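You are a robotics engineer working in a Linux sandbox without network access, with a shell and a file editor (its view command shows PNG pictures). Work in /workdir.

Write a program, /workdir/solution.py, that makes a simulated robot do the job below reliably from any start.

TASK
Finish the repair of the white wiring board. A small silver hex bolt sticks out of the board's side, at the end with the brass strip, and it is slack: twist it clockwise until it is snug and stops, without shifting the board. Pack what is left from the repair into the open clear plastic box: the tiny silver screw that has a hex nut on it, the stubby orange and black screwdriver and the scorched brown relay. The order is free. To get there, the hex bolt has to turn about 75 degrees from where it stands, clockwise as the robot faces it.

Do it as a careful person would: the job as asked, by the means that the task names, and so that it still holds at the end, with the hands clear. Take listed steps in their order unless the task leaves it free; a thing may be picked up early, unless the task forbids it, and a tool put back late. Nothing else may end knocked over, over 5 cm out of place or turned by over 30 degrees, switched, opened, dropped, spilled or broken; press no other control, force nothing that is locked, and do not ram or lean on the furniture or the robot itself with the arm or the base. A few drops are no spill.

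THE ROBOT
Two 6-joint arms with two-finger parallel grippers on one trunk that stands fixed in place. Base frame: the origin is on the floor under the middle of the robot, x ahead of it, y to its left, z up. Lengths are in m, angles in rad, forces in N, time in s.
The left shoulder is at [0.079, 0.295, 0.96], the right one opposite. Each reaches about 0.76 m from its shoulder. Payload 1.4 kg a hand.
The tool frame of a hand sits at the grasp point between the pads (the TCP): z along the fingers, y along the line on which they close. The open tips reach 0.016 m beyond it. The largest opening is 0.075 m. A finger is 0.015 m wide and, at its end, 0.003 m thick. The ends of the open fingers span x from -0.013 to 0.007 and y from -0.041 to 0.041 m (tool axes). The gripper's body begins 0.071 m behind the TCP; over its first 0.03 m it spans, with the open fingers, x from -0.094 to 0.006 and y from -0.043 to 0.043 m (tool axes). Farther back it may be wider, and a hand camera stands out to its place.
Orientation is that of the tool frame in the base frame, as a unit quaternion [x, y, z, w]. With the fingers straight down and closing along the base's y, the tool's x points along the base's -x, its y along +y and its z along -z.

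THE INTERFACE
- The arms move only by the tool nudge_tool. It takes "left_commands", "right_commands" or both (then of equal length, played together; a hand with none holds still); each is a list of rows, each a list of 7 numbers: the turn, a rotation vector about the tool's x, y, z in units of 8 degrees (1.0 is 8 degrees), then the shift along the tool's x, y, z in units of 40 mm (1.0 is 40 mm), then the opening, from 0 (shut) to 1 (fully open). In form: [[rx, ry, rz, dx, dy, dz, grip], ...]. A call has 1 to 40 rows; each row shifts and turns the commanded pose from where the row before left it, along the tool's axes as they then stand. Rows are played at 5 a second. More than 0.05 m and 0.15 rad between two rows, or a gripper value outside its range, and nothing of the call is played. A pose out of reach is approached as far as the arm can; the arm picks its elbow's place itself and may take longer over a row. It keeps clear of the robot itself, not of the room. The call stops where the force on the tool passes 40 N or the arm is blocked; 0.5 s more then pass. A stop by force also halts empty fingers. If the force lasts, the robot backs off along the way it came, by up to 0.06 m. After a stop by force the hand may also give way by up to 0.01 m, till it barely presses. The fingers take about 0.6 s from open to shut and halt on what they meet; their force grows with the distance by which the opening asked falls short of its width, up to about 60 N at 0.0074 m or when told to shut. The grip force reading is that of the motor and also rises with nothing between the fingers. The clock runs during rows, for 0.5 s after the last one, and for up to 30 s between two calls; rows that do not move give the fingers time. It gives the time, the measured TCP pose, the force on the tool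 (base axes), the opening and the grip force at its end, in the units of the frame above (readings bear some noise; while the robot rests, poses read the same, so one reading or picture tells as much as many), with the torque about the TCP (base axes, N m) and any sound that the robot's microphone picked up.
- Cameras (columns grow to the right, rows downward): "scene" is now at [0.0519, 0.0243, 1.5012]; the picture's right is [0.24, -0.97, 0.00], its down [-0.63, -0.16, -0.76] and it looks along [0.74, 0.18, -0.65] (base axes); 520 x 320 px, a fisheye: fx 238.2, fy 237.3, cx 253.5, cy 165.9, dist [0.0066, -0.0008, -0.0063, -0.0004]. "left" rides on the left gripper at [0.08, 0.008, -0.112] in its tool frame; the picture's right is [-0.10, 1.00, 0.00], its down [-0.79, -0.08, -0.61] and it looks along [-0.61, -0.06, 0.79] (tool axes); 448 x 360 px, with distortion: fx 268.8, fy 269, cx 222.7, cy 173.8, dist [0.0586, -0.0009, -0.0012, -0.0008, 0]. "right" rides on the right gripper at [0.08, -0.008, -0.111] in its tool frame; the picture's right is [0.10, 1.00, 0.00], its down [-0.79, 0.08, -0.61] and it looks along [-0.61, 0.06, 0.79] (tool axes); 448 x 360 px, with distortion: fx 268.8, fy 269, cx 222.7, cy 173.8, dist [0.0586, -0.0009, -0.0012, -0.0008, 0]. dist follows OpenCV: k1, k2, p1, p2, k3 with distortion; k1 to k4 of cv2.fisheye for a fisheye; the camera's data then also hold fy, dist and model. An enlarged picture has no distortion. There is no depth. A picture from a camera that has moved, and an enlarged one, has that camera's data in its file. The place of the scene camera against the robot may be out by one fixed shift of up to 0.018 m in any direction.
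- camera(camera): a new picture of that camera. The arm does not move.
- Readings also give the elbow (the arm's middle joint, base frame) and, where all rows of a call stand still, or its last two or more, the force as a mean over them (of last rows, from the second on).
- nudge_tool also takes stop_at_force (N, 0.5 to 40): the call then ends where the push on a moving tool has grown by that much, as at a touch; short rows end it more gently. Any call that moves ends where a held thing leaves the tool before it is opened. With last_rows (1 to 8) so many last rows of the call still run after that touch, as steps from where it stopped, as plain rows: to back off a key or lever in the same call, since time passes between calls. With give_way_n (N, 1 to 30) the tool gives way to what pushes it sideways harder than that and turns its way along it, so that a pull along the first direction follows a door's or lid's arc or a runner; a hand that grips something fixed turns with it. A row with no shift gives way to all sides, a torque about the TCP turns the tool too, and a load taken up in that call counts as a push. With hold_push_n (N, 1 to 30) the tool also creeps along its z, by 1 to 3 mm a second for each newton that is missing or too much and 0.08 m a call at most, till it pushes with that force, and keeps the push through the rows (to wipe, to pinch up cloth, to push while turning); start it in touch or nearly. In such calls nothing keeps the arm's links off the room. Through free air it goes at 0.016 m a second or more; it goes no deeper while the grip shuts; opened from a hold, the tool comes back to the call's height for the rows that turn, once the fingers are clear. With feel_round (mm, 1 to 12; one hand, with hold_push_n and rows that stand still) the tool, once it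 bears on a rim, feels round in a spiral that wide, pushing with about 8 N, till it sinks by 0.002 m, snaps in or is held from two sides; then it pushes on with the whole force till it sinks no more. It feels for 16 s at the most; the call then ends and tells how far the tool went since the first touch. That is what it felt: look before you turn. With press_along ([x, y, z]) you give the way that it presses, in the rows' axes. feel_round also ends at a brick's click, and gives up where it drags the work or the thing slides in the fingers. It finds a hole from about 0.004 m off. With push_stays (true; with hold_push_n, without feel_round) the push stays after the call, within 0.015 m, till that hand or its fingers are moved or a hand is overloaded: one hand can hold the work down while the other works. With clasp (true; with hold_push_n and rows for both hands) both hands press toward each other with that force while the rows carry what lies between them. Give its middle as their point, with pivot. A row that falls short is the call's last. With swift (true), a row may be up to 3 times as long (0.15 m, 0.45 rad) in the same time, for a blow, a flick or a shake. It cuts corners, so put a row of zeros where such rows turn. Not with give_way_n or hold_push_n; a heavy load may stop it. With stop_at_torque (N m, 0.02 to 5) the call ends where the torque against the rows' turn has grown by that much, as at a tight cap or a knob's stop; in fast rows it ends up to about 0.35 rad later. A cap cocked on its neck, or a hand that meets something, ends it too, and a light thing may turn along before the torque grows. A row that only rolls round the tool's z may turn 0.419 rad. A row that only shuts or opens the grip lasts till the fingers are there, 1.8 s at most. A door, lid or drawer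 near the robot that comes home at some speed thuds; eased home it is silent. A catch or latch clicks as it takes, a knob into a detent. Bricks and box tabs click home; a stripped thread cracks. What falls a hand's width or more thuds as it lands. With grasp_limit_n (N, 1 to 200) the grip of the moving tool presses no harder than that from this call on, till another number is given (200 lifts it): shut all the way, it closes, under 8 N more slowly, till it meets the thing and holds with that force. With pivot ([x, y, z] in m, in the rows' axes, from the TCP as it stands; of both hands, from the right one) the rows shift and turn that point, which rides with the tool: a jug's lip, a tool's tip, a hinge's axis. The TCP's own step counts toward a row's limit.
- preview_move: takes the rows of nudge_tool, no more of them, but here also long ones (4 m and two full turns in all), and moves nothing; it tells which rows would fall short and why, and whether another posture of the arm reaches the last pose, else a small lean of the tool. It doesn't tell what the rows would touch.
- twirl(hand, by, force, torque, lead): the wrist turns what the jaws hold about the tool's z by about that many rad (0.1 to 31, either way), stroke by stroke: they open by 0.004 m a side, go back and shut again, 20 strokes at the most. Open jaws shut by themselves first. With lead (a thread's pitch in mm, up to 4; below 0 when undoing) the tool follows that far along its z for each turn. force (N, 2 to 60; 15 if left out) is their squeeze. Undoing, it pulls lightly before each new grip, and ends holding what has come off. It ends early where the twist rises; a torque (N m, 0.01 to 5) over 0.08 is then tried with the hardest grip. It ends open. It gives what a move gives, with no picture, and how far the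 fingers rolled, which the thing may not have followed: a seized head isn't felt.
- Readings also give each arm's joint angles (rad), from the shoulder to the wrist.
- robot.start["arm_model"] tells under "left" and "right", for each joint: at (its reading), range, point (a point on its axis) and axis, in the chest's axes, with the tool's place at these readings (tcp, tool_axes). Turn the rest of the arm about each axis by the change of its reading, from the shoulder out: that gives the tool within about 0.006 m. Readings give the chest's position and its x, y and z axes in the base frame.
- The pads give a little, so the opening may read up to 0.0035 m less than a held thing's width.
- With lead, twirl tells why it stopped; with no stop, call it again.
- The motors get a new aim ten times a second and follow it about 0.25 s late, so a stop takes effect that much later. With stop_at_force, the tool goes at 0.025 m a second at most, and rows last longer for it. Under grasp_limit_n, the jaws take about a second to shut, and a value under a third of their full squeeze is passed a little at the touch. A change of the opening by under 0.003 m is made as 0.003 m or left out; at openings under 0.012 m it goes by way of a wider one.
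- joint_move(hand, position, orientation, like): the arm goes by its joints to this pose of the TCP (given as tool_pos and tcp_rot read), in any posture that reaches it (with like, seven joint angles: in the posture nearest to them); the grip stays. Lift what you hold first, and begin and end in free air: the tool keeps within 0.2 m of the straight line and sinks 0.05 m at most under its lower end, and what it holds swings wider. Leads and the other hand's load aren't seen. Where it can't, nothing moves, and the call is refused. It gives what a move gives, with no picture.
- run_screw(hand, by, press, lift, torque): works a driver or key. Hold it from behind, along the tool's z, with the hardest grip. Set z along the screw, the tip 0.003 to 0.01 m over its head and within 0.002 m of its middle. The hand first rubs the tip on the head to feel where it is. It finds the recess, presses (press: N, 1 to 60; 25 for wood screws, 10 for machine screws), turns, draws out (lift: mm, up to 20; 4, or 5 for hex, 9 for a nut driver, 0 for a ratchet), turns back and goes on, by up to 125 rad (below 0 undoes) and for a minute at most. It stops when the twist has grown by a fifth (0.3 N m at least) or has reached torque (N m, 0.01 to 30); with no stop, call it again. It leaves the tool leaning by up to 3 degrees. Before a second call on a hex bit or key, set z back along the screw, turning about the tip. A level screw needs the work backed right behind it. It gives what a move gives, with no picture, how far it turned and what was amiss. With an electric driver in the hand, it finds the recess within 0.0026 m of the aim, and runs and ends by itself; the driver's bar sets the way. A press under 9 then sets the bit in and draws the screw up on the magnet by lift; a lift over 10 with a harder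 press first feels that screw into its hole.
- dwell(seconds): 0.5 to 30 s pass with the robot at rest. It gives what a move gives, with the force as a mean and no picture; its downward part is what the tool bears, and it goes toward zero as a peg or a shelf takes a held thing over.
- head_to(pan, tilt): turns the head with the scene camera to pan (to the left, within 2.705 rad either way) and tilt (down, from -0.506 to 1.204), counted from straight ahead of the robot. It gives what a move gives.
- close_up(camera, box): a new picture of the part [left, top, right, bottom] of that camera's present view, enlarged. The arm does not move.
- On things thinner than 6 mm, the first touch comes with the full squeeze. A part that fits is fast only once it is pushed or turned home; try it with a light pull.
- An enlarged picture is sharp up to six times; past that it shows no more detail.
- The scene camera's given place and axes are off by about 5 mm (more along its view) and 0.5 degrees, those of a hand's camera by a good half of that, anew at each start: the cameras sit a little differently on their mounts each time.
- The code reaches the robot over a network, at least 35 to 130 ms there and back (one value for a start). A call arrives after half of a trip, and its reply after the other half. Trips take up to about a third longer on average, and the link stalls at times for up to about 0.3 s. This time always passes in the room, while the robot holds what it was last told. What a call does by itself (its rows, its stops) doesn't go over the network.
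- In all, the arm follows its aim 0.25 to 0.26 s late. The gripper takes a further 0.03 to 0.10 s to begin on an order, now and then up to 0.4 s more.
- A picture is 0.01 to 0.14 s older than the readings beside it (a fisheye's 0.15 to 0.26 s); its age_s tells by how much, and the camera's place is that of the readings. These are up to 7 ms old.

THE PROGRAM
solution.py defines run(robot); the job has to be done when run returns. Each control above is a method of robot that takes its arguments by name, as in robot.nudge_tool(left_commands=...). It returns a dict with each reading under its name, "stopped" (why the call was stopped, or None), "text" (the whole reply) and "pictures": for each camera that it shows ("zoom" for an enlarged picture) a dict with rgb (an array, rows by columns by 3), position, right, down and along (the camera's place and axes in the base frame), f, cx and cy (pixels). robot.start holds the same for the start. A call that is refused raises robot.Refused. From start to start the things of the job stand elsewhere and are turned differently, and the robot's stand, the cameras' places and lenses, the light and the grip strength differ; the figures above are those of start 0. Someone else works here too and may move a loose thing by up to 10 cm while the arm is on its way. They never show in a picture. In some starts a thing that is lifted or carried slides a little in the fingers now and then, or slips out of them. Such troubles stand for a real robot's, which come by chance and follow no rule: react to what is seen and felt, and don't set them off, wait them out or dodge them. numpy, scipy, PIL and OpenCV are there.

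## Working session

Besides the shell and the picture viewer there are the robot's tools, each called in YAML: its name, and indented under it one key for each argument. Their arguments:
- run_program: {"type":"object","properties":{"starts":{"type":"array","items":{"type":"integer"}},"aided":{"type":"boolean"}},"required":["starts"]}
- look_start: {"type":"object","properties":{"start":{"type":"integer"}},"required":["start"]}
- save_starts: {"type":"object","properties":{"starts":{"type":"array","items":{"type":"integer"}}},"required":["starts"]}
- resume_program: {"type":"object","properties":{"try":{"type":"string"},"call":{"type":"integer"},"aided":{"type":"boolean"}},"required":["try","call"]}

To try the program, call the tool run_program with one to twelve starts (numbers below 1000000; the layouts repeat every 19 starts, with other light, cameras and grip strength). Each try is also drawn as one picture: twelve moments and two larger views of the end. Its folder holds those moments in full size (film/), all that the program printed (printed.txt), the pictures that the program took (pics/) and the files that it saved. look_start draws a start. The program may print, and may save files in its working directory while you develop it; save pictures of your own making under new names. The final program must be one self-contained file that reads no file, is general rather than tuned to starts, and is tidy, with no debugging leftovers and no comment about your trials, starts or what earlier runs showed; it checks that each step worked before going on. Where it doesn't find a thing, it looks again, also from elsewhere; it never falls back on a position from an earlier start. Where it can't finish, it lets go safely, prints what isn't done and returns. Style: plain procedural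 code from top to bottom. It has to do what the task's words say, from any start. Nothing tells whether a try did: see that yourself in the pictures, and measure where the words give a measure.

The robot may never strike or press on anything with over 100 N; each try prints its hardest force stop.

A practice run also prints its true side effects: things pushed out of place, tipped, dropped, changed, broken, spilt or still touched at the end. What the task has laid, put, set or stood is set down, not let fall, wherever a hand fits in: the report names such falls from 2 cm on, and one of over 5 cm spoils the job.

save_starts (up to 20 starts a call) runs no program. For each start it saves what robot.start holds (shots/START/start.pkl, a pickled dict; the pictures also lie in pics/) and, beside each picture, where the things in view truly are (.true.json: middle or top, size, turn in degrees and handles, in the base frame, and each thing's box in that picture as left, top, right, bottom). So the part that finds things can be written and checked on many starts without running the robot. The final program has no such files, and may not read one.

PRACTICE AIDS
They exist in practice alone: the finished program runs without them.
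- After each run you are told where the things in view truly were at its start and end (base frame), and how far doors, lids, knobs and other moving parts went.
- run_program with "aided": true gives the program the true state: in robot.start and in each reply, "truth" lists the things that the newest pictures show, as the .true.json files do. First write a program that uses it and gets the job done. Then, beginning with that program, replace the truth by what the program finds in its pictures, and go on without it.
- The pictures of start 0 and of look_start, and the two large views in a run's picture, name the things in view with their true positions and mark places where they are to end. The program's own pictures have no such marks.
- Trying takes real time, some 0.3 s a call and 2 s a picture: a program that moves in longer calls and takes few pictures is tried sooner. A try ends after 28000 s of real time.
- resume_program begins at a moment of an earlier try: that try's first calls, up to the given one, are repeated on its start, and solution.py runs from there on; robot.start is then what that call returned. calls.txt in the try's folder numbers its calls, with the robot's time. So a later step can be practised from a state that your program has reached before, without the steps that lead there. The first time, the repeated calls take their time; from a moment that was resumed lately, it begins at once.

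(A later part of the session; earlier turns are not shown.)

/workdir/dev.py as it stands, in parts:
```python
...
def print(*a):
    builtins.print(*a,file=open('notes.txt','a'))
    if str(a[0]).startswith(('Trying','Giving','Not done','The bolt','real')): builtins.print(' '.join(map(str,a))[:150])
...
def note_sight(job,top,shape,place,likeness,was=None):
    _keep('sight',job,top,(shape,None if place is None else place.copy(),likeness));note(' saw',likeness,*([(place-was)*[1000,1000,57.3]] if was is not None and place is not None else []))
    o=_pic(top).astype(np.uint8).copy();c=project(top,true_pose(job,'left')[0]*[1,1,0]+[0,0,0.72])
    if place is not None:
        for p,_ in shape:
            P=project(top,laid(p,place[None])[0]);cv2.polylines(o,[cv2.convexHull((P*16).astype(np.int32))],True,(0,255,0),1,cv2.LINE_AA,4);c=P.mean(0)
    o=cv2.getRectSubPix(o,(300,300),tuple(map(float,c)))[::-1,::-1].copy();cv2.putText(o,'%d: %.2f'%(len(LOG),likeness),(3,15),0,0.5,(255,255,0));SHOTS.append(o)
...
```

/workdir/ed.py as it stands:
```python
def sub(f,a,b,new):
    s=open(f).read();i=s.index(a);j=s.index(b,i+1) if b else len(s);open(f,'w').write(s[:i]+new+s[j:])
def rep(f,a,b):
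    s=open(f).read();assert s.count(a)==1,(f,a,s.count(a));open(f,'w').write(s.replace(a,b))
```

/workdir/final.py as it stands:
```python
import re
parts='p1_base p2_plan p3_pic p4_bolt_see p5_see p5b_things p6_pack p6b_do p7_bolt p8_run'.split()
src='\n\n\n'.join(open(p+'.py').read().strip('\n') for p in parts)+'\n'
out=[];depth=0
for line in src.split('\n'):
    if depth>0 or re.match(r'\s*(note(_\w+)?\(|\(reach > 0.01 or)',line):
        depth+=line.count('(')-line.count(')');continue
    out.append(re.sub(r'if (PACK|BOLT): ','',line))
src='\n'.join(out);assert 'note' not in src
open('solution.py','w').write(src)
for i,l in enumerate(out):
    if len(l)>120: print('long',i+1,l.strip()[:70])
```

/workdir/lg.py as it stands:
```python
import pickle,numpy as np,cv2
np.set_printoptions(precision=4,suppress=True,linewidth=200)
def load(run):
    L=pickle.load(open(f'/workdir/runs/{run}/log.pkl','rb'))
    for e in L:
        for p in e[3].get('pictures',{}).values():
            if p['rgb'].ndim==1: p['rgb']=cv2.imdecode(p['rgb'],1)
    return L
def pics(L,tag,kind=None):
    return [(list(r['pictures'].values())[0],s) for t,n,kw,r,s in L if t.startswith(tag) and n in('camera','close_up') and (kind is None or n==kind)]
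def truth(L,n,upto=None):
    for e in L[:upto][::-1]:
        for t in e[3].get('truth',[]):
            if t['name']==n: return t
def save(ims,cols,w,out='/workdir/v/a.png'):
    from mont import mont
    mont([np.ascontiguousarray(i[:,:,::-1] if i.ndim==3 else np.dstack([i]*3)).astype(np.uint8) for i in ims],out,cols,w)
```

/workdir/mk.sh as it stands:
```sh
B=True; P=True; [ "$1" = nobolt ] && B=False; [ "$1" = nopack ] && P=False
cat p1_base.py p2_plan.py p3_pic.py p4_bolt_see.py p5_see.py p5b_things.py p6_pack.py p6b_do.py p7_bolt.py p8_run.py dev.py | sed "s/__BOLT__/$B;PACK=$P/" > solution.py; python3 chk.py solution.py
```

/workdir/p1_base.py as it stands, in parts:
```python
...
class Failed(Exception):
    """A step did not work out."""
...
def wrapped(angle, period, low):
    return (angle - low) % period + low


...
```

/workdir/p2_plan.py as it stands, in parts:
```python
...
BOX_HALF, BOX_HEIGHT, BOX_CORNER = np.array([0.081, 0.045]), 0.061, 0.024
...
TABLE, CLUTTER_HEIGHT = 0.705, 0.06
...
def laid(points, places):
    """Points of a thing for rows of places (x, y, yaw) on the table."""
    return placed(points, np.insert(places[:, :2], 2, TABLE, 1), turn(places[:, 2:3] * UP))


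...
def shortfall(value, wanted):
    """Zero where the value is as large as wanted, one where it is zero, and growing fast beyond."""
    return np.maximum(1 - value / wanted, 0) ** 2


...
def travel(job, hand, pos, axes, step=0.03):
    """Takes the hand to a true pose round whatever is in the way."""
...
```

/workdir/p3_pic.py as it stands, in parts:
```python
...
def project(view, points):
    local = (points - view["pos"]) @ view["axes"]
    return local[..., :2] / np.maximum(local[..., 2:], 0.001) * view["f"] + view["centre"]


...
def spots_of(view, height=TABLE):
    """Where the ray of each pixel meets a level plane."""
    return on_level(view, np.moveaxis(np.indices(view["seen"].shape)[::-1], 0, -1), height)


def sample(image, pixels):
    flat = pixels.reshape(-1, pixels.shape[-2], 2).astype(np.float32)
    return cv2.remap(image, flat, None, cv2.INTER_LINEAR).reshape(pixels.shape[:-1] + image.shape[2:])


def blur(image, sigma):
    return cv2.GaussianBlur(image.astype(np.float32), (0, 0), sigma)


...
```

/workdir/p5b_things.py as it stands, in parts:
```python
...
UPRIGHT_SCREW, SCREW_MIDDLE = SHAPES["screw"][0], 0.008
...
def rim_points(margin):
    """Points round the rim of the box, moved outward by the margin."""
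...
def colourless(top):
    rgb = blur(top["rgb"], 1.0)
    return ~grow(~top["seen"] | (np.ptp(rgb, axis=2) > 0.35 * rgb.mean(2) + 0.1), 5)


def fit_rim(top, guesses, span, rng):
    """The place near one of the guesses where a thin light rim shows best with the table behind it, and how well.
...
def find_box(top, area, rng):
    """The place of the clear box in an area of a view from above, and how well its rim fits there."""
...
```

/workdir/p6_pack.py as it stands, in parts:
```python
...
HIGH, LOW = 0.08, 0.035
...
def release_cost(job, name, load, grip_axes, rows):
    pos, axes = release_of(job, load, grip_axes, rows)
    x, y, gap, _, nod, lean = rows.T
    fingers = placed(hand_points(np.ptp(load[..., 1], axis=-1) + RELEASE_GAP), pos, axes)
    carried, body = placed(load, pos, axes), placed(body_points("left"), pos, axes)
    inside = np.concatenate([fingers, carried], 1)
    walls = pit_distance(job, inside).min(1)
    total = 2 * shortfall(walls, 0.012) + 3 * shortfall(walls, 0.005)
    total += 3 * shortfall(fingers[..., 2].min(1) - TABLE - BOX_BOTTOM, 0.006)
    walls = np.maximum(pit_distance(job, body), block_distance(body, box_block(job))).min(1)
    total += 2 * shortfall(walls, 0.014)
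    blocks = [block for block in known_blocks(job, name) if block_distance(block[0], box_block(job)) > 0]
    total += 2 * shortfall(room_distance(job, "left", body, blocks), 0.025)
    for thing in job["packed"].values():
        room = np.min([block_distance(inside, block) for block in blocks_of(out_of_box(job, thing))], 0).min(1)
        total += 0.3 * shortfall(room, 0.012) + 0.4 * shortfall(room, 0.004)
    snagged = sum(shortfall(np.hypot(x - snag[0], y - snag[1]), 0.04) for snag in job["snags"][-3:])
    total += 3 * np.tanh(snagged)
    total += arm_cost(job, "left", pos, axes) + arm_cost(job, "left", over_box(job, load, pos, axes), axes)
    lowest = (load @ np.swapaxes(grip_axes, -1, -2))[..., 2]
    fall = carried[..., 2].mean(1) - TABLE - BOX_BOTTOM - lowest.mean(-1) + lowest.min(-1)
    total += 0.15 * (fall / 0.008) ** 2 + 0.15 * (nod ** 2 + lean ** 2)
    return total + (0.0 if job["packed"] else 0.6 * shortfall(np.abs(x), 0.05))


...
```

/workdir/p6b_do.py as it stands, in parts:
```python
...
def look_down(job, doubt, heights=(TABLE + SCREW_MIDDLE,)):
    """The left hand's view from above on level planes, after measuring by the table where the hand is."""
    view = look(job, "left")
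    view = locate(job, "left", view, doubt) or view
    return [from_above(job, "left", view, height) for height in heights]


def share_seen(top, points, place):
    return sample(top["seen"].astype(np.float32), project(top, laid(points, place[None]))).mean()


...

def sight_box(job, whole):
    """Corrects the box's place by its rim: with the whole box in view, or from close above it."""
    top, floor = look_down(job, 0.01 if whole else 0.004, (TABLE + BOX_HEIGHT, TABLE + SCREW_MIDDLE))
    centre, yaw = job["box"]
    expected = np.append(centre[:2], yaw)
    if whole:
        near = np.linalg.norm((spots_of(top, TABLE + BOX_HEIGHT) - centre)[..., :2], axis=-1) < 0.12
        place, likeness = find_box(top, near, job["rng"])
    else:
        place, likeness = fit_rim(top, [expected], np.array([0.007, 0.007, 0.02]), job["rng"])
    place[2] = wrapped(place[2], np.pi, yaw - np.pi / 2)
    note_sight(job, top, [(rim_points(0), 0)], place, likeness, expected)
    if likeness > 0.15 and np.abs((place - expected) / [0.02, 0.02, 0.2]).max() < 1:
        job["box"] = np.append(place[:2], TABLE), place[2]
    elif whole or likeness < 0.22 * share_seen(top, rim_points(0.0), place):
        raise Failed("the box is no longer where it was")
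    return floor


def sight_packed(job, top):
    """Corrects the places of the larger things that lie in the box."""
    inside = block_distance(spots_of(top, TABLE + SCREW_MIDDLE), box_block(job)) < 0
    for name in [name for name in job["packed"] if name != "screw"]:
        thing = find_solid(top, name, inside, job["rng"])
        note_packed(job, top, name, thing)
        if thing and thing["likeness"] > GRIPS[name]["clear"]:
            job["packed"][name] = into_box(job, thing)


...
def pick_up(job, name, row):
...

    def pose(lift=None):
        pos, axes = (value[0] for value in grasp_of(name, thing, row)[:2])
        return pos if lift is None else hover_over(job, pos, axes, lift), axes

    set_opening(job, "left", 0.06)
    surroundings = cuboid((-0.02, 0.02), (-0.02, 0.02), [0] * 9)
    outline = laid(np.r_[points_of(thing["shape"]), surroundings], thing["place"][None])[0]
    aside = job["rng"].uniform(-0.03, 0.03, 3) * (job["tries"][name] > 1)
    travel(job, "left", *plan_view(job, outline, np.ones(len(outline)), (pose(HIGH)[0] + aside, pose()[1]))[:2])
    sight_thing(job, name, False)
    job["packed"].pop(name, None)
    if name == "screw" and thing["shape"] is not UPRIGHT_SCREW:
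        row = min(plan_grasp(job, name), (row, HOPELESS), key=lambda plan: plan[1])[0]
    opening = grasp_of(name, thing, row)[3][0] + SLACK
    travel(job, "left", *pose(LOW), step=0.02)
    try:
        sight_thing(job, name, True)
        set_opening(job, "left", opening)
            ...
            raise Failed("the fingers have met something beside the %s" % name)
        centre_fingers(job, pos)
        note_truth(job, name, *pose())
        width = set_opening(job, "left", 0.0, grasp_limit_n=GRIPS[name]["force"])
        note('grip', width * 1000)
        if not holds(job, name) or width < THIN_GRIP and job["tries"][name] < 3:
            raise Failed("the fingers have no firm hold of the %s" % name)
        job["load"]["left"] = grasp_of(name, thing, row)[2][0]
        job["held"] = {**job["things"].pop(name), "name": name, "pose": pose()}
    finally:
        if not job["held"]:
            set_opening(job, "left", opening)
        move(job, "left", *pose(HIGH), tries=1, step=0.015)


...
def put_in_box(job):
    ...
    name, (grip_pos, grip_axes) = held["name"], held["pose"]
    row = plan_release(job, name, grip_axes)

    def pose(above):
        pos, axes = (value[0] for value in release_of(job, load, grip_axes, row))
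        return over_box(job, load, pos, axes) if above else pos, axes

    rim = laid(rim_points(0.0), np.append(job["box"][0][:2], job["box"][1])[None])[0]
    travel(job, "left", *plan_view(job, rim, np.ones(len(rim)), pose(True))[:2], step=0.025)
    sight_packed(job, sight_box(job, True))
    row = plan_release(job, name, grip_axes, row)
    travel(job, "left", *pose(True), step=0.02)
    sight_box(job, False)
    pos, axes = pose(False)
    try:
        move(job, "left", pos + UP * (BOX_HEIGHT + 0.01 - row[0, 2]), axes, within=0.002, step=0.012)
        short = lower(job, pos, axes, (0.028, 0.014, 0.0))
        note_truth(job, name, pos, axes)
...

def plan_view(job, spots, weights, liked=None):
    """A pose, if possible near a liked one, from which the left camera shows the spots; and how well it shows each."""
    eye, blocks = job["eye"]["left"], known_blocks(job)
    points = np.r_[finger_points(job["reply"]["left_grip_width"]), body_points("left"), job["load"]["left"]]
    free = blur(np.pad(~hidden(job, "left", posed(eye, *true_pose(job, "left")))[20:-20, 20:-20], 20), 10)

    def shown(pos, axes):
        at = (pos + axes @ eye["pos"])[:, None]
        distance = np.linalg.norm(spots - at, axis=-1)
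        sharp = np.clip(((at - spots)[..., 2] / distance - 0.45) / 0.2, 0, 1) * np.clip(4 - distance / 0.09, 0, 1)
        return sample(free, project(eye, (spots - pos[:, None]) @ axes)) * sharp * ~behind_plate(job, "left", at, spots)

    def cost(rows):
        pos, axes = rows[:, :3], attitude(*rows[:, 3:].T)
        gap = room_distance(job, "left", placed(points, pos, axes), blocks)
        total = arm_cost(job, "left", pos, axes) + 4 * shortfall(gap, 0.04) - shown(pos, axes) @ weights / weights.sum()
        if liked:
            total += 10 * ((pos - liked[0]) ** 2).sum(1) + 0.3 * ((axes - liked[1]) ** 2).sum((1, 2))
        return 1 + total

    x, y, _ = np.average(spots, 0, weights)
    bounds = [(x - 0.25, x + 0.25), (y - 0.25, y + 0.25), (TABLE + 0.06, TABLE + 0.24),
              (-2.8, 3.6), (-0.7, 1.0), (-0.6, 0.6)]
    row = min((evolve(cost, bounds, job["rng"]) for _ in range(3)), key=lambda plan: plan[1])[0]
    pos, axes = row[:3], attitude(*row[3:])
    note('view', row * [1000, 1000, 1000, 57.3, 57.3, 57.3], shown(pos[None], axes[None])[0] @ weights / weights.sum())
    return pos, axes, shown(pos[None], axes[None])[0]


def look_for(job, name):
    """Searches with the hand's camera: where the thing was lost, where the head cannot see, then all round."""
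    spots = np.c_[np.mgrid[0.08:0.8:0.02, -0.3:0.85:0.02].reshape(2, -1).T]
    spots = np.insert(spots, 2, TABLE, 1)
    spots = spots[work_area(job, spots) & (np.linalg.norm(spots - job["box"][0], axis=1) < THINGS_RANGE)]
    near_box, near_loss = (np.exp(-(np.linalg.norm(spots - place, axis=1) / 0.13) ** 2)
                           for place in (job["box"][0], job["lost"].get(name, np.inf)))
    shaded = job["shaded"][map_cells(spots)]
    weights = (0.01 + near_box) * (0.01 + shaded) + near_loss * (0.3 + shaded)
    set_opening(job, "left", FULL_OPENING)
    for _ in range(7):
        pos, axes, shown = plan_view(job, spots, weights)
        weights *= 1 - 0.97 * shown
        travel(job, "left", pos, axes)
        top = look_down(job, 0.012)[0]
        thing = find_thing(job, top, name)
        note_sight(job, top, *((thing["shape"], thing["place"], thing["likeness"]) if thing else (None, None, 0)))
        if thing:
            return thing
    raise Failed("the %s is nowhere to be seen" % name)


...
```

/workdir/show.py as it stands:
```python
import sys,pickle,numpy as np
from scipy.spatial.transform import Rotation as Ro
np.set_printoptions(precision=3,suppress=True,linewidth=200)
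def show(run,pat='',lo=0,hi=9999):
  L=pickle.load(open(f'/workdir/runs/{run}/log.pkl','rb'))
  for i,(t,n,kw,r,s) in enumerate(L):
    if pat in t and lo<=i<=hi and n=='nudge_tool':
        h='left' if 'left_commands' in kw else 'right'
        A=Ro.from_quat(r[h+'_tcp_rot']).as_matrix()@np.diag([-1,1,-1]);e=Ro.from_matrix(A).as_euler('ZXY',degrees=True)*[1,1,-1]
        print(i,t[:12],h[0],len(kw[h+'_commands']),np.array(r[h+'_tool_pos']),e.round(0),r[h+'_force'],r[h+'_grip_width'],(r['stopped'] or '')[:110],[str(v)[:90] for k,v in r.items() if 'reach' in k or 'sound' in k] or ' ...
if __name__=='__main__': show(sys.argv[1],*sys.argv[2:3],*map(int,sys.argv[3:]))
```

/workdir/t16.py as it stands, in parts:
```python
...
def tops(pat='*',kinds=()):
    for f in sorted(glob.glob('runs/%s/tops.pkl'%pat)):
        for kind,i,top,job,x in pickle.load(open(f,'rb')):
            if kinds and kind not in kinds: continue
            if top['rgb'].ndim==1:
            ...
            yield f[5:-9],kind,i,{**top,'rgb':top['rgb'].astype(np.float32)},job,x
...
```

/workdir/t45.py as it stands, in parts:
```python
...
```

View /workdir/v/a.png

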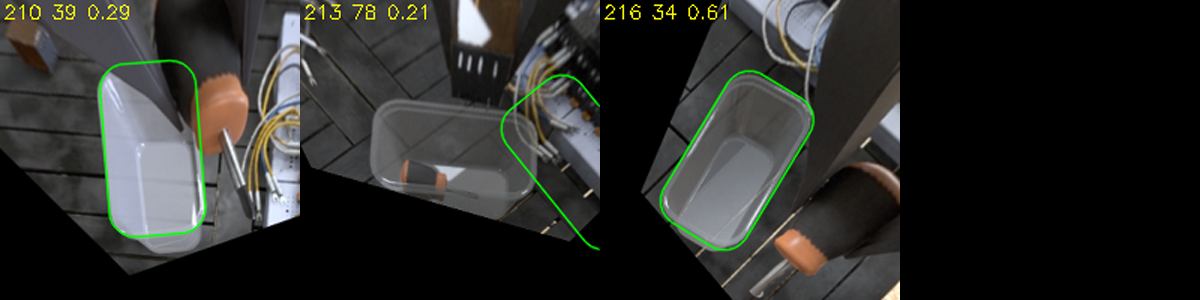

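```bash
cd /workdir && cat > t47.py <<'E'
from t16 import *
rng=np.random.default_rng(0);prev=(0,0)
for run,kind,i,top,job,x in tops('022*',('sight',)):
    if x[0] is None or len(x[0])!=1 or len(x[0][0][0])!=70: continue
    whole=not(prev[0]==run and i-prev[1]<=4);prev=run,i
    if not whole or x[2]>0.45: continue
    e=np.r_[job['box'][0][:2],job['box'][1]]
    p,l=fit_rim(top,[e]*3,np.array([.016,.016,.12]),rng)
    light=np.log(blur(top['rgb'].mean(2),0.7)+0.3);layers=np.dstack([light,colourless(top)]).astype(np.float32)
    inner,first,second,outer=(sample(layers,project(top,laid(rim_points(m),p[None]))) for m in (-0.01,-0.004,-0.0015,0.0025))
    ridge=np.maximum(first,second)[...,0]-np.maximum(inner,outer)[...,0];edge,shown=second[...,0]-outer[...,0],second[...,1]*outer[...,1]
    print(run,i,((x[1]-e)*[1000,1000,57]).round(),round(x[2],2),((p-e)*[1000,1000,57]).round(),round(l,2),'ridge %.2f edge %.2f shown %.2f haze %.2f'%(np.tanh(ridge/.12).mean(),np.tanh(edge/.3).mean(),shown.mean(),np.percentile(np.where(inner[...,1]>.5,inner[...,0],.5),35)))
E
python3 t47.py; grep -v '^  reh\|^sw \|^lumps\|^bolt seen\|screw fit\|^things\|^mount' runs/022_start210/notes.txt | cut -c1-110 | grep -A9 '^grip' | grep -v '^locate'
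```

```text
022_start210 39 [ 1. -2. -2.] 0.29 [ 1. -2.  0.] 0.32 ridge -0.03 edge 0.54 shown 0.60 haze 0.56
022_start213 78 [ -12. -124.  -47.] 0.21 [ 2. -7.  5.] 0.22 ridge -0.15 edge 0.44 shown 0.60 haze 0.54
022_start213 92 [-1. -1.  0.] 0.42 [ 1. -1.  3.] 0.42 ridge 0.41 edge 0.53 shown 0.72 haze 0.67
022_start215 38 [ 0. -1.  1.] 0.38 [ 0. -1.  1.] 0.39 ridge 0.13 edge 0.69 shown 0.68 haze 0.89
022_start216 86 [-10.   8.   2.] 0.35 [-10.   8.   2.] 0.35 ridge 0.31 edge 0.48 shown 0.80 haze 0.59
022_start217 54 [ 1.  0. -1.] 0.45 [ 1.  0. -1.] 0.45 ridge 0.31 edge 0.48 shown 0.56 haze 0.50
grip 35.6
release plan [36  1  6 15 19  1] 0.46
 saw 0.29 [ 1 -2 -2]
release plan [36  1  6 15 19  1] 0.46 0.46
 saw 0.24 [-4  4  0]
  at [-0.3 -0.6 -1.3] [0. 0. 0.] [-5.8, 3.5, 1.6] 0.0356 #49
  at [ 2.1 -2.2 -0.1] [-1. -1. -0.] [1.0, -1.8, 0.4] 0.0445 #51
survey -5.09 [ 299 -155   -4] box [509 -26   6] 0.92
--
grip 41.4
release plan [-27   8   3 -89 -21  -3] 0.39
 saw 0.59 [3 9 3]
 saw 0.62 [  7  -7 351]
release plan [-25   7   3 -89 -22   0] 0.21 0.27
 saw 0.58 [ 0 -1  0]
  at [-0.7 -0.1 -0.6] [-0. -0. -0.] [-1.1, -0.3, 1.2] 0.0414 #83
  at [-0.4 -0.  -0.6] [-0. -0. -0.] [-2.0, 1.3, 1.4] 0.0504 #85
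--
grip 9.0
release plan [-47 -10   8 -98  38  -5] 0.51
 saw 0.68 [3 9 2]
 saw 0.65 [2 1 7]
 saw 0.42 [  3 -15 281]
release plan [-46 -10   9 -97  38  -5] 0.41 0.42
 saw 0.17 [ 2 -7 -1]
  at [ 1.2 -1.3  1.5] [-0. -0.  0.] [-1.7, 0.8, 2.8] 0.009 #119
```

```bash
cd /workdir && grep '^survey' runs/022_start210/notes.txt | cut -c1-70; python3 show.py 022_start210 '' 112 124; python3 t45.py 022_start210 114 115 116 117 118 119 121
```

```text
survey -5.09 [ 298 -155   -4] box [508 -26   6] 0.99
survey -5.09 [ 299 -155   -4] box [509 -26   6] 0.92
survey -5.09 [ 298 -155   -4] box [503 -26   7] 0.97
survey -5.09 [ 299 -155   -4] box [494 -27   7] 0.97
survey -5.09 [ 299 -155   -4] box [494 -27   7] 0.97
survey -5.09 [ 298 -156   -4] box [494 -27   7] 0.97
113  l 5 [ 0.454 -0.062  0.795] [-91.  -5.  41.] [-4.0, 2.3, 2.0] 0.009  
114  l 8 [ 0.456 -0.064  0.762] [-91.  -5.  42.] [-0.9, 0.8, 1.3] 0.009  
115  l 4 [ 0.453 -0.063  0.761] [-91.  -5.  41.] [0.5, -0.9, 2.0] 0.009  
116  l 5 [ 0.452 -0.061  0.746] [-91.  -5.  41.] [-0.4, -0.4, 1.1] 0.009  
117  l 5 [ 0.453 -0.063  0.735] [-90.  -5.  41.] [-1.4, 0.3, 3.1] 0.009  
118  l 4 [ 0.455 -0.063  0.734] [-90.  -5.  42.] [-1.7, 0.8, 2.8] 0.009  
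119  l 2 [ 0.455 -0.063  0.734] [-90.  -5.  42.] [0.5, 1.0, 2.1] 0.0182  
121  l 11 [ 0.453 -0.061  0.804] [-91.  -5.  41.] [1.3, -1.1, -2.2] 0.0182  
122  l 40 [-0.063  0.599  0.988] [109.  -1.   5.] [-0.1, 0.3, -1.2] 0.0182  
123  l 5 [-0.085  0.579  0.988] [114.  -1.   4.] [-1.9, 2.8, 1.0] 0.0182  
114 tcp in box [-44. -19.  57.] finger 5 [-14.   9.   6.] body 51 [  6.  43. -75.] lead [ -1.   8.   8. -15.  11.   3.] res [ 0.  1. -8. -5.  2.  2.]
115 tcp in box [-47. -17.  55.] finger 7 [-14.   9.   6.] body 49 [  6.  43. -75.] lead [-1.  7. 16.  2.  9.  1.] res [-1.  1. -3.  1.  2.  1.]
116 tcp in box [-48. -15.  41.] finger 7 [-14.   9.   6.] body 34 [  6.  43. -75.] lead [-0.  8. 19. -5.  7.  0.] res [ 0.  0. -1.  9.  3.  1.]
117 tcp in box [-47. -17.  30.] finger 3 [-33.  12. -14.] body 26 [  6.  43. -75.] lead [ -1.   8.  20. -14.   4.  -1.] res [-2. -7.  3. -0. -1. -3.]
118 tcp in box [-46. -17.  29.] finger 3 [-33.  12. -14.] body 24 [  6.   0. -75.] lead [  1.  15.  17. -14.   5.   3.] res [ -0.  -3.   3. -10.   1.  -3.]
119 tcp in box [-45. -17.  29.] finger 2 [-33.   16.6 -14. ] body 24 [  6.   0. -75.] lead  res 
121 tcp in box [-47. -15.  99.] finger 27 [  6.  -12.1  16. ] body 91 [  6.  43. -75.] lead [  1. -14.  -3.   2.   4.   5.] res [  0.   3.   8. -10.   0.   2.]
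```

```bash
cd /workdir && python3 - <<'E'
from ed import *
sub('p6b_do.py','def sight_box','def sight_packed','''def sight_box(job, whole):
    """Corrects the box's place by its rim: with the whole box in view, or from close above it.

    Where the rim does not show, the head is asked again, but not for ever: a steeply tilted hand sees little of it.
    """
    error, (centre, yaw) = job["error"]["left"], job["box"]
    top, floor = look_down(job, 0.01 if whole else 0.004, (TABLE + BOX_HEIGHT, TABLE + SCREW_MIDDLE))
    expected = np.append(centre[:2], yaw)
    if whole:
        near = np.linalg.norm((spots_of(top, TABLE + BOX_HEIGHT) - centre)[..., :2], axis=-1) < 0.12
        place, likeness = find_box(top, near, job["rng"])
    else:
        place, likeness = fit_rim(top, [expected], np.array([0.008, 0.008, 0.02]), job["rng"])
    place[2] = wrapped(place[2], np.pi, yaw - np.pi / 2)
    note_sight(job, top, [(rim_points(0), 0)], place, likeness, expected)
    if likeness > (0.2 if whole else 0.27) and np.abs((place - expected) / [0.02, 0.02, 0.2]).max() < 1:
        job["box"] = np.append(place[:2], TABLE), place[2]
        return floor
    job["error"]["left"] = error
    unconfirmed = whole or likeness < 0.22 * share_seen(top, rim_points(0.0), place)
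    if unconfirmed and job["held"]["doubts"] < (4 if whole else 1):
        job["held"]["doubts"] += 1
        raise Failed("the rim of the box does not show where it was")
    return floor


''')
rep('p6b_do.py','"name": name, "pose": pose()}','"name": name, "pose": pose(), "doubts": 0}')
rep('p6b_do.py','''    aside = job["rng"].uniform(-0.03, 0.03, 3) * (job["tries"][name] > 1)
    travel(job, "left", *plan_view(job, outline, np.ones(len(outline)), (pose(HIGH)[0] + aside, pose()[1]))[:2])
''','''    go_to_see(job, outline, *pose(HIGH), again=job["tries"][name] > 1)
''')
rep('p6b_do.py','''    travel(job, "left", *plan_view(job, rim, np.ones(len(rim)), pose(True))[:2], step=0.025)
''','''    go_to_see(job, rim, *pose(True), again=held["doubts"] > 0)
''')
s=open('p6b_do.py').read();i=s.index('def plan_view');j=s.index('def look_for');pv=s[i:j];s=s[:i]+s[j:]
s=s.replace('def share_seen',pv+'''def go_to_see(job, spots, pos, axes, again):
    """Goes near a pose to where the left camera shows the spots; when looking again, from somewhere else."""
    aside = job["rng"].uniform(-0.035, 0.035, 3) * again
    travel(job, "left", *plan_view(job, spots, np.ones(len(spots)), (pos + aside, axes))[:2], step=0.025)


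def share_seen''');open('p6b_do.py','w').write(s)
rep('p6_pack.py','total = 2 * shortfall(walls, 0.012) + 3 * shortfall(walls, 0.005)','total = 2 * shortfall(walls, 0.014) + 3 * shortfall(walls, 0.006)')
E
grep -h '^release plan' runs/02[12]*/notes.txt | awk -F'[][]' 'split($3,a," ")==2{split($2,b," ");printf "%s ",b[3]}'; echo; grep -h '^sw' runs/022*/notes.txt | wc -l; grep -h '^bolt seen' runs/02[12]*/notes.txt | awk '{print $NF}' | sort -n | tr '\n' ' '; for r in 208 210 214 217; do grep '^sw' runs/022_start$r/notes.txt | awk '{printf "%s ",$10}'; grep -c reh runs/022_start$r/notes.txt; done; rm -f runs/022*/tops.pkl; python3 final.py; sh mk.sh nobolt
```

```text
3 3 8 3 3 7 9 3 8 3 3 12 6 3 10 3 3 8 4 12 19 19 18 19 19 19 23 5 3 7 3 3 5 7 3 7 6 3 9 22 22 22 3 3 15 3 3 6 7 3 17 8 5 10 3 3 4 10 3 5 6 3 7 9 12 22 
70
-0.08 0.04 0.11 0.15 0.21 0.25 0.31 0.43 0.52 0.55 0.6 0.66 0.67 0.68 0.69 0.73 0.73 0.73 0.75 0.8 0.84 0.84 0.84 0.87 0.87 0.88 0.91 0.92 0.92 0.93  15.5 30.3 45.7 60.5 74.7 74.5 9
 16.0 32.6 47.6 64.0 75.2 74.5 9
 15.5 32.0 48.5 63.7 74.2 74.7 7
 14.6 31.5 47.0 62.5 74.9 75.1 9
unused ['NM', 'VERB', 'screw_shape', 'tag'] 1762 lines
```

run_program:
  starts: [211,206,210,230]

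```text
start 211: the program ran to its end; ended at 344 s after 163 calls; force stops 0; side effects: none; picture: runs/023_start211/film.png
truly, at the start (base frame, m): hex bolt middle [0.326, -0.23, 0.714], turned to 75.0 degrees (shut 0.0, open 1800.0); spare screw with nut middle [0.531, 0.093, 0.712], turned -87.0 degrees; lidded parts box middle [0.579, -0.11, 0.735], turned 167.0 degrees; stubby screwdriver middle [0.607, 0.041, 0.721], turned -141.0 degrees; scorched relay middle [0.711, 0.06, 0.716], turned 64.0 degrees; plug-in relay middle [0.385, -0.288, 0.767], turned 175.0 degrees; plug-in relay middle [0.408, -0.29, 0.767], turned 175.0 degrees; plug-in relay middle [0.431, -0.292, 0.767], turned 175.0 degrees; ninth front relay base middle [0.385, -0.287, 0.739], slid to 0.0 (shut 0.0, open 0.0); eighth front relay base middle [0.408, -0.289, 0.739], slid to 0.0 (shut 0.0, open 0.0); yellow wire length middle [0.377, -0.329, 0.744], turned to -0.0 degrees (shut 0.0, open 110.0); yellow wire length middle [0.368, -0.356, 0.757], turned to 0.0 degrees (shut 0.0, open 110.0); seventh front relay base middle [0.431, -0.291, 0.739], slid to 0.0 (shut 0.0, open 0.0); black wire length middle [0.4, -0.331, 0.744], turned to -0.1 degrees (shut 0.0, open 110.0); black wire length middle [0.409, -0.331, 0.744], turned to -0.0 degrees (shut 0.0, open 110.0); black wire length middle [0.391, -0.358, 0.753], turned to -0.0 degrees (shut 0.0, open 110.0)
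truly, at the end (base frame, m): hex bolt middle [0.326, -0.23, 0.714], turned to 75.0 degrees (shut 0.0, open 1800.0); spare screw with nut middle [0.55, -0.112, 0.714], turned -33.0 degrees; lidded parts box middle [0.576, -0.109, 0.735], turned 166.0 degrees; stubby screwdriver middle [0.585, -0.129, 0.726], turned -168.0 degrees; scorched relay middle [0.531, -0.095, 0.72], turned 81.0 degrees
truly, parts that move: hex bolt turns from 0 (shut) to 1800 (open) degrees: 75 at the start, 75 to 75 on the way, 75 at the end; ninth front relay base slides from 0 (shut) to 0 (open) mm: 0 at the start, 0 to 0 on the way, 0 at the end; eighth front relay base slides from 0 (shut) to 0 (open) mm: 0 at the start, 0 to 0 on the way, 0 at the end; yellow wire length turns from 0 (shut) to 110 (open) degrees: -0 at the start, -0 to -0 on the way, -0 at the end; yellow wire length turns from 0 (shut) to 110 (open) degrees: 0 at the start, 0 to 0 on the way, 0 at the end; seventh front relay base slides from 0 (shut) to 0 (open) mm: 0 at the start, 0 to 0 on the way, 0 at the end; black wire length turns from 0 (shut) to 110 (open) degrees: -0.1 at the start, -0.1 to -0.1 on the way, -0.1 at the end; black wire length turns from 0 (shut) to 110 (open) degrees: -0 at the start, -0 to -0 on the way, -0 at the end
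Trying again, as the fingers have no firm hold of the screwdriver
Not done: the bolt is not known to be snug, it has turned by 0 degrees.
real s 691 {'nudge': 540, 'close': 58, 'head_': 2, 'dwell': 9}

start 206: the program ran to its end; ended at 390 s after 176 calls; force stops 0; side effects: none; picture: runs/023_start206/film.png
truly, at the start (base frame, m): hex bolt middle [0.639, -0.236, 0.714], turned to 75.0 degrees (shut 0.0, open 1800.0); spare screw with nut middle [0.497, 0.158, 0.712], turned -174.0 degrees; lidded parts box middle [0.657, 0.04, 0.735], turned 33.0 degrees; stubby screwdriver middle [0.64, 0.191, 0.721], turned -139.0 degrees; scorched relay middle [0.703, 0.241, 0.716], turned 110.0 degrees; lid middle [0.346, 0.298, 0.723], turned 131.0 degrees; left brass pad middle [0.595, 0.393, 0.749], slid to 0.0 (shut 0.0, open 0.0); tester dial middle [0.534, 0.464, 0.757], turned to 0.0 degrees (shut 0.0, open 80.0); cross-head screwdriver middle [0.32, 0.529, 0.719], turned 131.0 degrees; tester relay base middle [0.594, 0.447, 0.76], slid to 0.0 (shut 0.0, open 0.0); test button middle [0.628, 0.417, 0.752], slid to -0.0 (shut 0.0, open 0.003); relay tester middle [0.602, 0.438, 0.726], turned 131.0 degrees; plug-in relay middle [0.468, 0.534, 0.718], turned 90.0 degrees; nine volt battery middle [0.589, 0.508, 0.773], turned 131.0 degrees
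truly, at the end (base frame, m): hex bolt middle [0.639, -0.236, 0.714], turned to 75.0 degrees (shut 0.0, open 1800.0); spare screw with nut middle [0.628, 0.025, 0.714], turned -127.0 degrees; lidded parts box middle [0.657, 0.036, 0.735], turned 28.0 degrees; stubby screwdriver middle [0.675, 0.054, 0.725], turned -179.0 degrees; scorched relay middle [0.656, 0.025, 0.72], turned -162.0 degrees; top drawer middle [0.039, 0.851, 0.729], slid to 0.0 (shut 0.0, open 0.304)
truly, parts that move: hex bolt turns from 0 (shut) to 1800 (open) degrees: 75 at the start, 75 to 75 on the way, 75 at the end; left brass pad slides from 0 (shut) to 0 (open) mm: 0 at the start, 0 to 0 on the way, 0 at the end; tester dial turns from 0 (shut) to 80 (open) degrees: 0 at the start, 0 to 0 on the way, 0 at the end; tester relay base slides from 0 (shut) to 0 (open) mm: 0 at the start, 0 to 0 on the way, 0 at the end; test button slides from 0 (shut) to 3 (open) mm: -0 at the start, -0 to -0 on the way, -0 at the end; battery holder slides from 0 (shut) to 0 (open) mm: 0 at the start, 0 to 0 on the way, 0 at the end; top drawer slides from 0 (shut) to 304 (open) mm: 0 at the start, 0 to 0 on the way, 0 at the end; yellow wire length turns from 0 (shut) to 110 (open) degrees: 0 at the start, 0 to 0 on the way, 0 at the end
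Trying again, as the fingers have no firm hold of the screw
Not done: the bolt is not known to be snug, it has turned by 0 degrees.
real s 805 {'nudge': 641, 'close': 70, 'head_': 2, 'dwell': 8}

start 210: the program ran to its end; ended at 288 s after 143 calls; force stops 0; side effects: none; picture: runs/023_start210/film.png
truly, at the start (base frame, m): hex bolt middle [0.307, -0.17, 0.714], turned to 75.0 degrees (shut 0.0, open 1800.0); spare screw with nut middle [0.506, 0.192, 0.712], turned -177.0 degrees; lidded parts box middle [0.51, -0.038, 0.735], turned -173.0 degrees; stubby screwdriver middle [0.577, 0.148, 0.721], turned -151.0 degrees; scorched relay middle [0.687, 0.125, 0.716], turned 65.0 degrees; plug-in relay middle [0.366, -0.227, 0.767], turned 176.0 degrees; plug-in relay middle [0.389, -0.229, 0.767], turned 176.0 degrees; plug-in relay middle [0.412, -0.231, 0.767], turned 176.0 degrees; ninth front relay base middle [0.366, -0.227, 0.739], slid to 0.0 (shut 0.0, open 0.0); eighth front relay base middle [0.389, -0.229, 0.739], slid to 0.0 (shut 0.0, open 0.0); seventh front relay base middle [0.412, -0.23, 0.739], slid to 0.0 (shut 0.0, open 0.0); yellow wire length middle [0.359, -0.269, 0.744], turned to -0.0 degrees (shut 0.0, open 110.0); black wire length middle [0.382, -0.27, 0.744], turned to -0.1 degrees (shut 0.0, open 110.0); sixth front relay base middle [0.439, -0.232, 0.738], slid to -0.0 (shut 0.0, open 0.0); yellow wire length middle [0.351, -0.296, 0.757], turned to 0.0 degrees (shut 0.0, open 110.0); black wire length middle [0.391, -0.271, 0.744], turned to -0.0 degrees (shut 0.0, open 110.0)
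truly, at the end (base frame, m): spare screw with nut middle [0.502, -0.028, 0.714], turned 2.0 degrees; lidded parts box middle [0.51, -0.038, 0.735], turned -173.0 degrees; stubby screwdriver middle [0.531, -0.049, 0.725], turned -157.0 degrees; scorched relay middle [0.474, -0.041, 0.72], turned 134.0 degrees
truly, parts that move: hex bolt turns from 0 (shut) to 1800 (open) degrees: 75 at the start, 75 to 75 on the way, 75 at the end; ninth front relay base slides from 0 (shut) to 0 (open) mm: 0 at the start, 0 to 0 on the way, 0 at the end; eighth front relay base slides from 0 (shut) to 0 (open) mm: 0 at the start, 0 to 0 on the way, 0 at the end; seventh front relay base slides from 0 (shut) to 0 (open) mm: 0 at the start, 0 to 0 on the way, 0 at the end; yellow wire length turns from 0 (shut) to 110 (open) degrees: -0 at the start, -0 to -0 on the way, -0 at the end; black wire length turns from 0 (shut) to 110 (open) degrees: -0.1 at the start, -0.1 to -0.1 on the way, -0.1 at the end; sixth front relay base slides from 0 (shut) to 0 (open) mm: -0 at the start, -0 to -0 on the way, -0 at the end; yellow wire length turns from 0 (shut) to 110 (open) degrees: 0 at the start, 0 to 0 on the way, 0 at the end
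Not done: the bolt is not known to be snug, it has turned by 0 degrees.
real s 574 {'nudge': 457, 'close': 47, 'head_': 2, 'dwell': 6}

start 230: the program ran to its end; ended at 416 s after 187 calls; force stops 0; side effects: none; picture: runs/023_start230/film.png
truly, at the start (base frame, m): hex bolt middle [0.326, -0.23, 0.714], turned to 75.0 degrees (shut 0.0, open 1800.0); spare screw with nut middle [0.531, 0.093, 0.712], turned -87.0 degrees; lidded parts box middle [0.579, -0.11, 0.735], turned 167.0 degrees; stubby screwdriver middle [0.607, 0.041, 0.721], turned -141.0 degrees; scorched relay middle [0.711, 0.06, 0.716], turned 64.0 degrees; plug-in relay middle [0.385, -0.288, 0.767], turned 175.0 degrees; plug-in relay middle [0.408, -0.29, 0.767], turned 175.0 degrees; plug-in relay middle [0.431, -0.292, 0.767], turned 175.0 degrees; ninth front relay base middle [0.385, -0.287, 0.739], slid to 0.0 (shut 0.0, open 0.0); eighth front relay base middle [0.408, -0.289, 0.739], slid to 0.0 (shut 0.0, open 0.0); seventh front relay base middle [0.431, -0.291, 0.739], slid to 0.0 (shut 0.0, open 0.0); yellow wire length middle [0.377, -0.329, 0.744], turned to -0.0 degrees (shut 0.0, open 110.0); black wire length middle [0.4, -0.331, 0.744], turned to -0.1 degrees (shut 0.0, open 110.0); yellow wire length middle [0.368, -0.356, 0.757], turned to 0.0 degrees (shut 0.0, open 110.0); black wire length middle [0.409, -0.331, 0.744], turned to -0.0 degrees (shut 0.0, open 110.0); sixth front relay base middle [0.457, -0.294, 0.738], slid to -0.0 (shut 0.0, open 0.0)
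truly, at the end (base frame, m): hex bolt middle [0.326, -0.23, 0.714], turned to 75.0 degrees (shut 0.0, open 1800.0); spare screw with nut middle [0.541, -0.104, 0.713], turned 52.0 degrees; lidded parts box middle [0.573, -0.109, 0.735], turned 163.0 degrees; stubby screwdriver middle [0.582, -0.125, 0.725], turned -179.0 degrees; scorched relay middle [0.557, -0.102, 0.725], turned -96.0 degrees
truly, parts that move: hex bolt turns from 0 (shut) to 1800 (open) degrees: 75 at the start, 75 to 75 on the way, 75 at the end; ninth front relay base slides from 0 (shut) to 0 (open) mm: 0 at the start, 0 to 0 on the way, 0 at the end; eighth front relay base slides from 0 (shut) to 0 (open) mm: 0 at the start, 0 to 0 on the way, 0 at the end; seventh front relay base slides from 0 (shut) to 0 (open) mm: 0 at the start, 0 to 0 on the way, 0 at the end; yellow wire length turns from 0 (shut) to 110 (open) degrees: -0 at the start, -0 to -0 on the way, -0 at the end; black wire length turns from 0 (shut) to 110 (open) degrees: -0.1 at the start, -0.1 to -0.1 on the way, -0.1 at the end; yellow wire length turns from 0 (shut) to 110 (open) degrees: 0 at the start, 0 to 0 on the way, 0 at the end; black wire length turns from 0 (shut) to 110 (open) degrees: -0 at the start, -0 to -0 on the way, -0 at the end
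Trying again, as the hand does not get down to the floor of the box
Trying again, as the rim of the box does not show where it was
Not done: the bolt is not known to be snug, it has turned by 0 degrees.
real s 913 {'nudge': 728, 'close': 72, 'head_': 3, 'dwell': 21}
```

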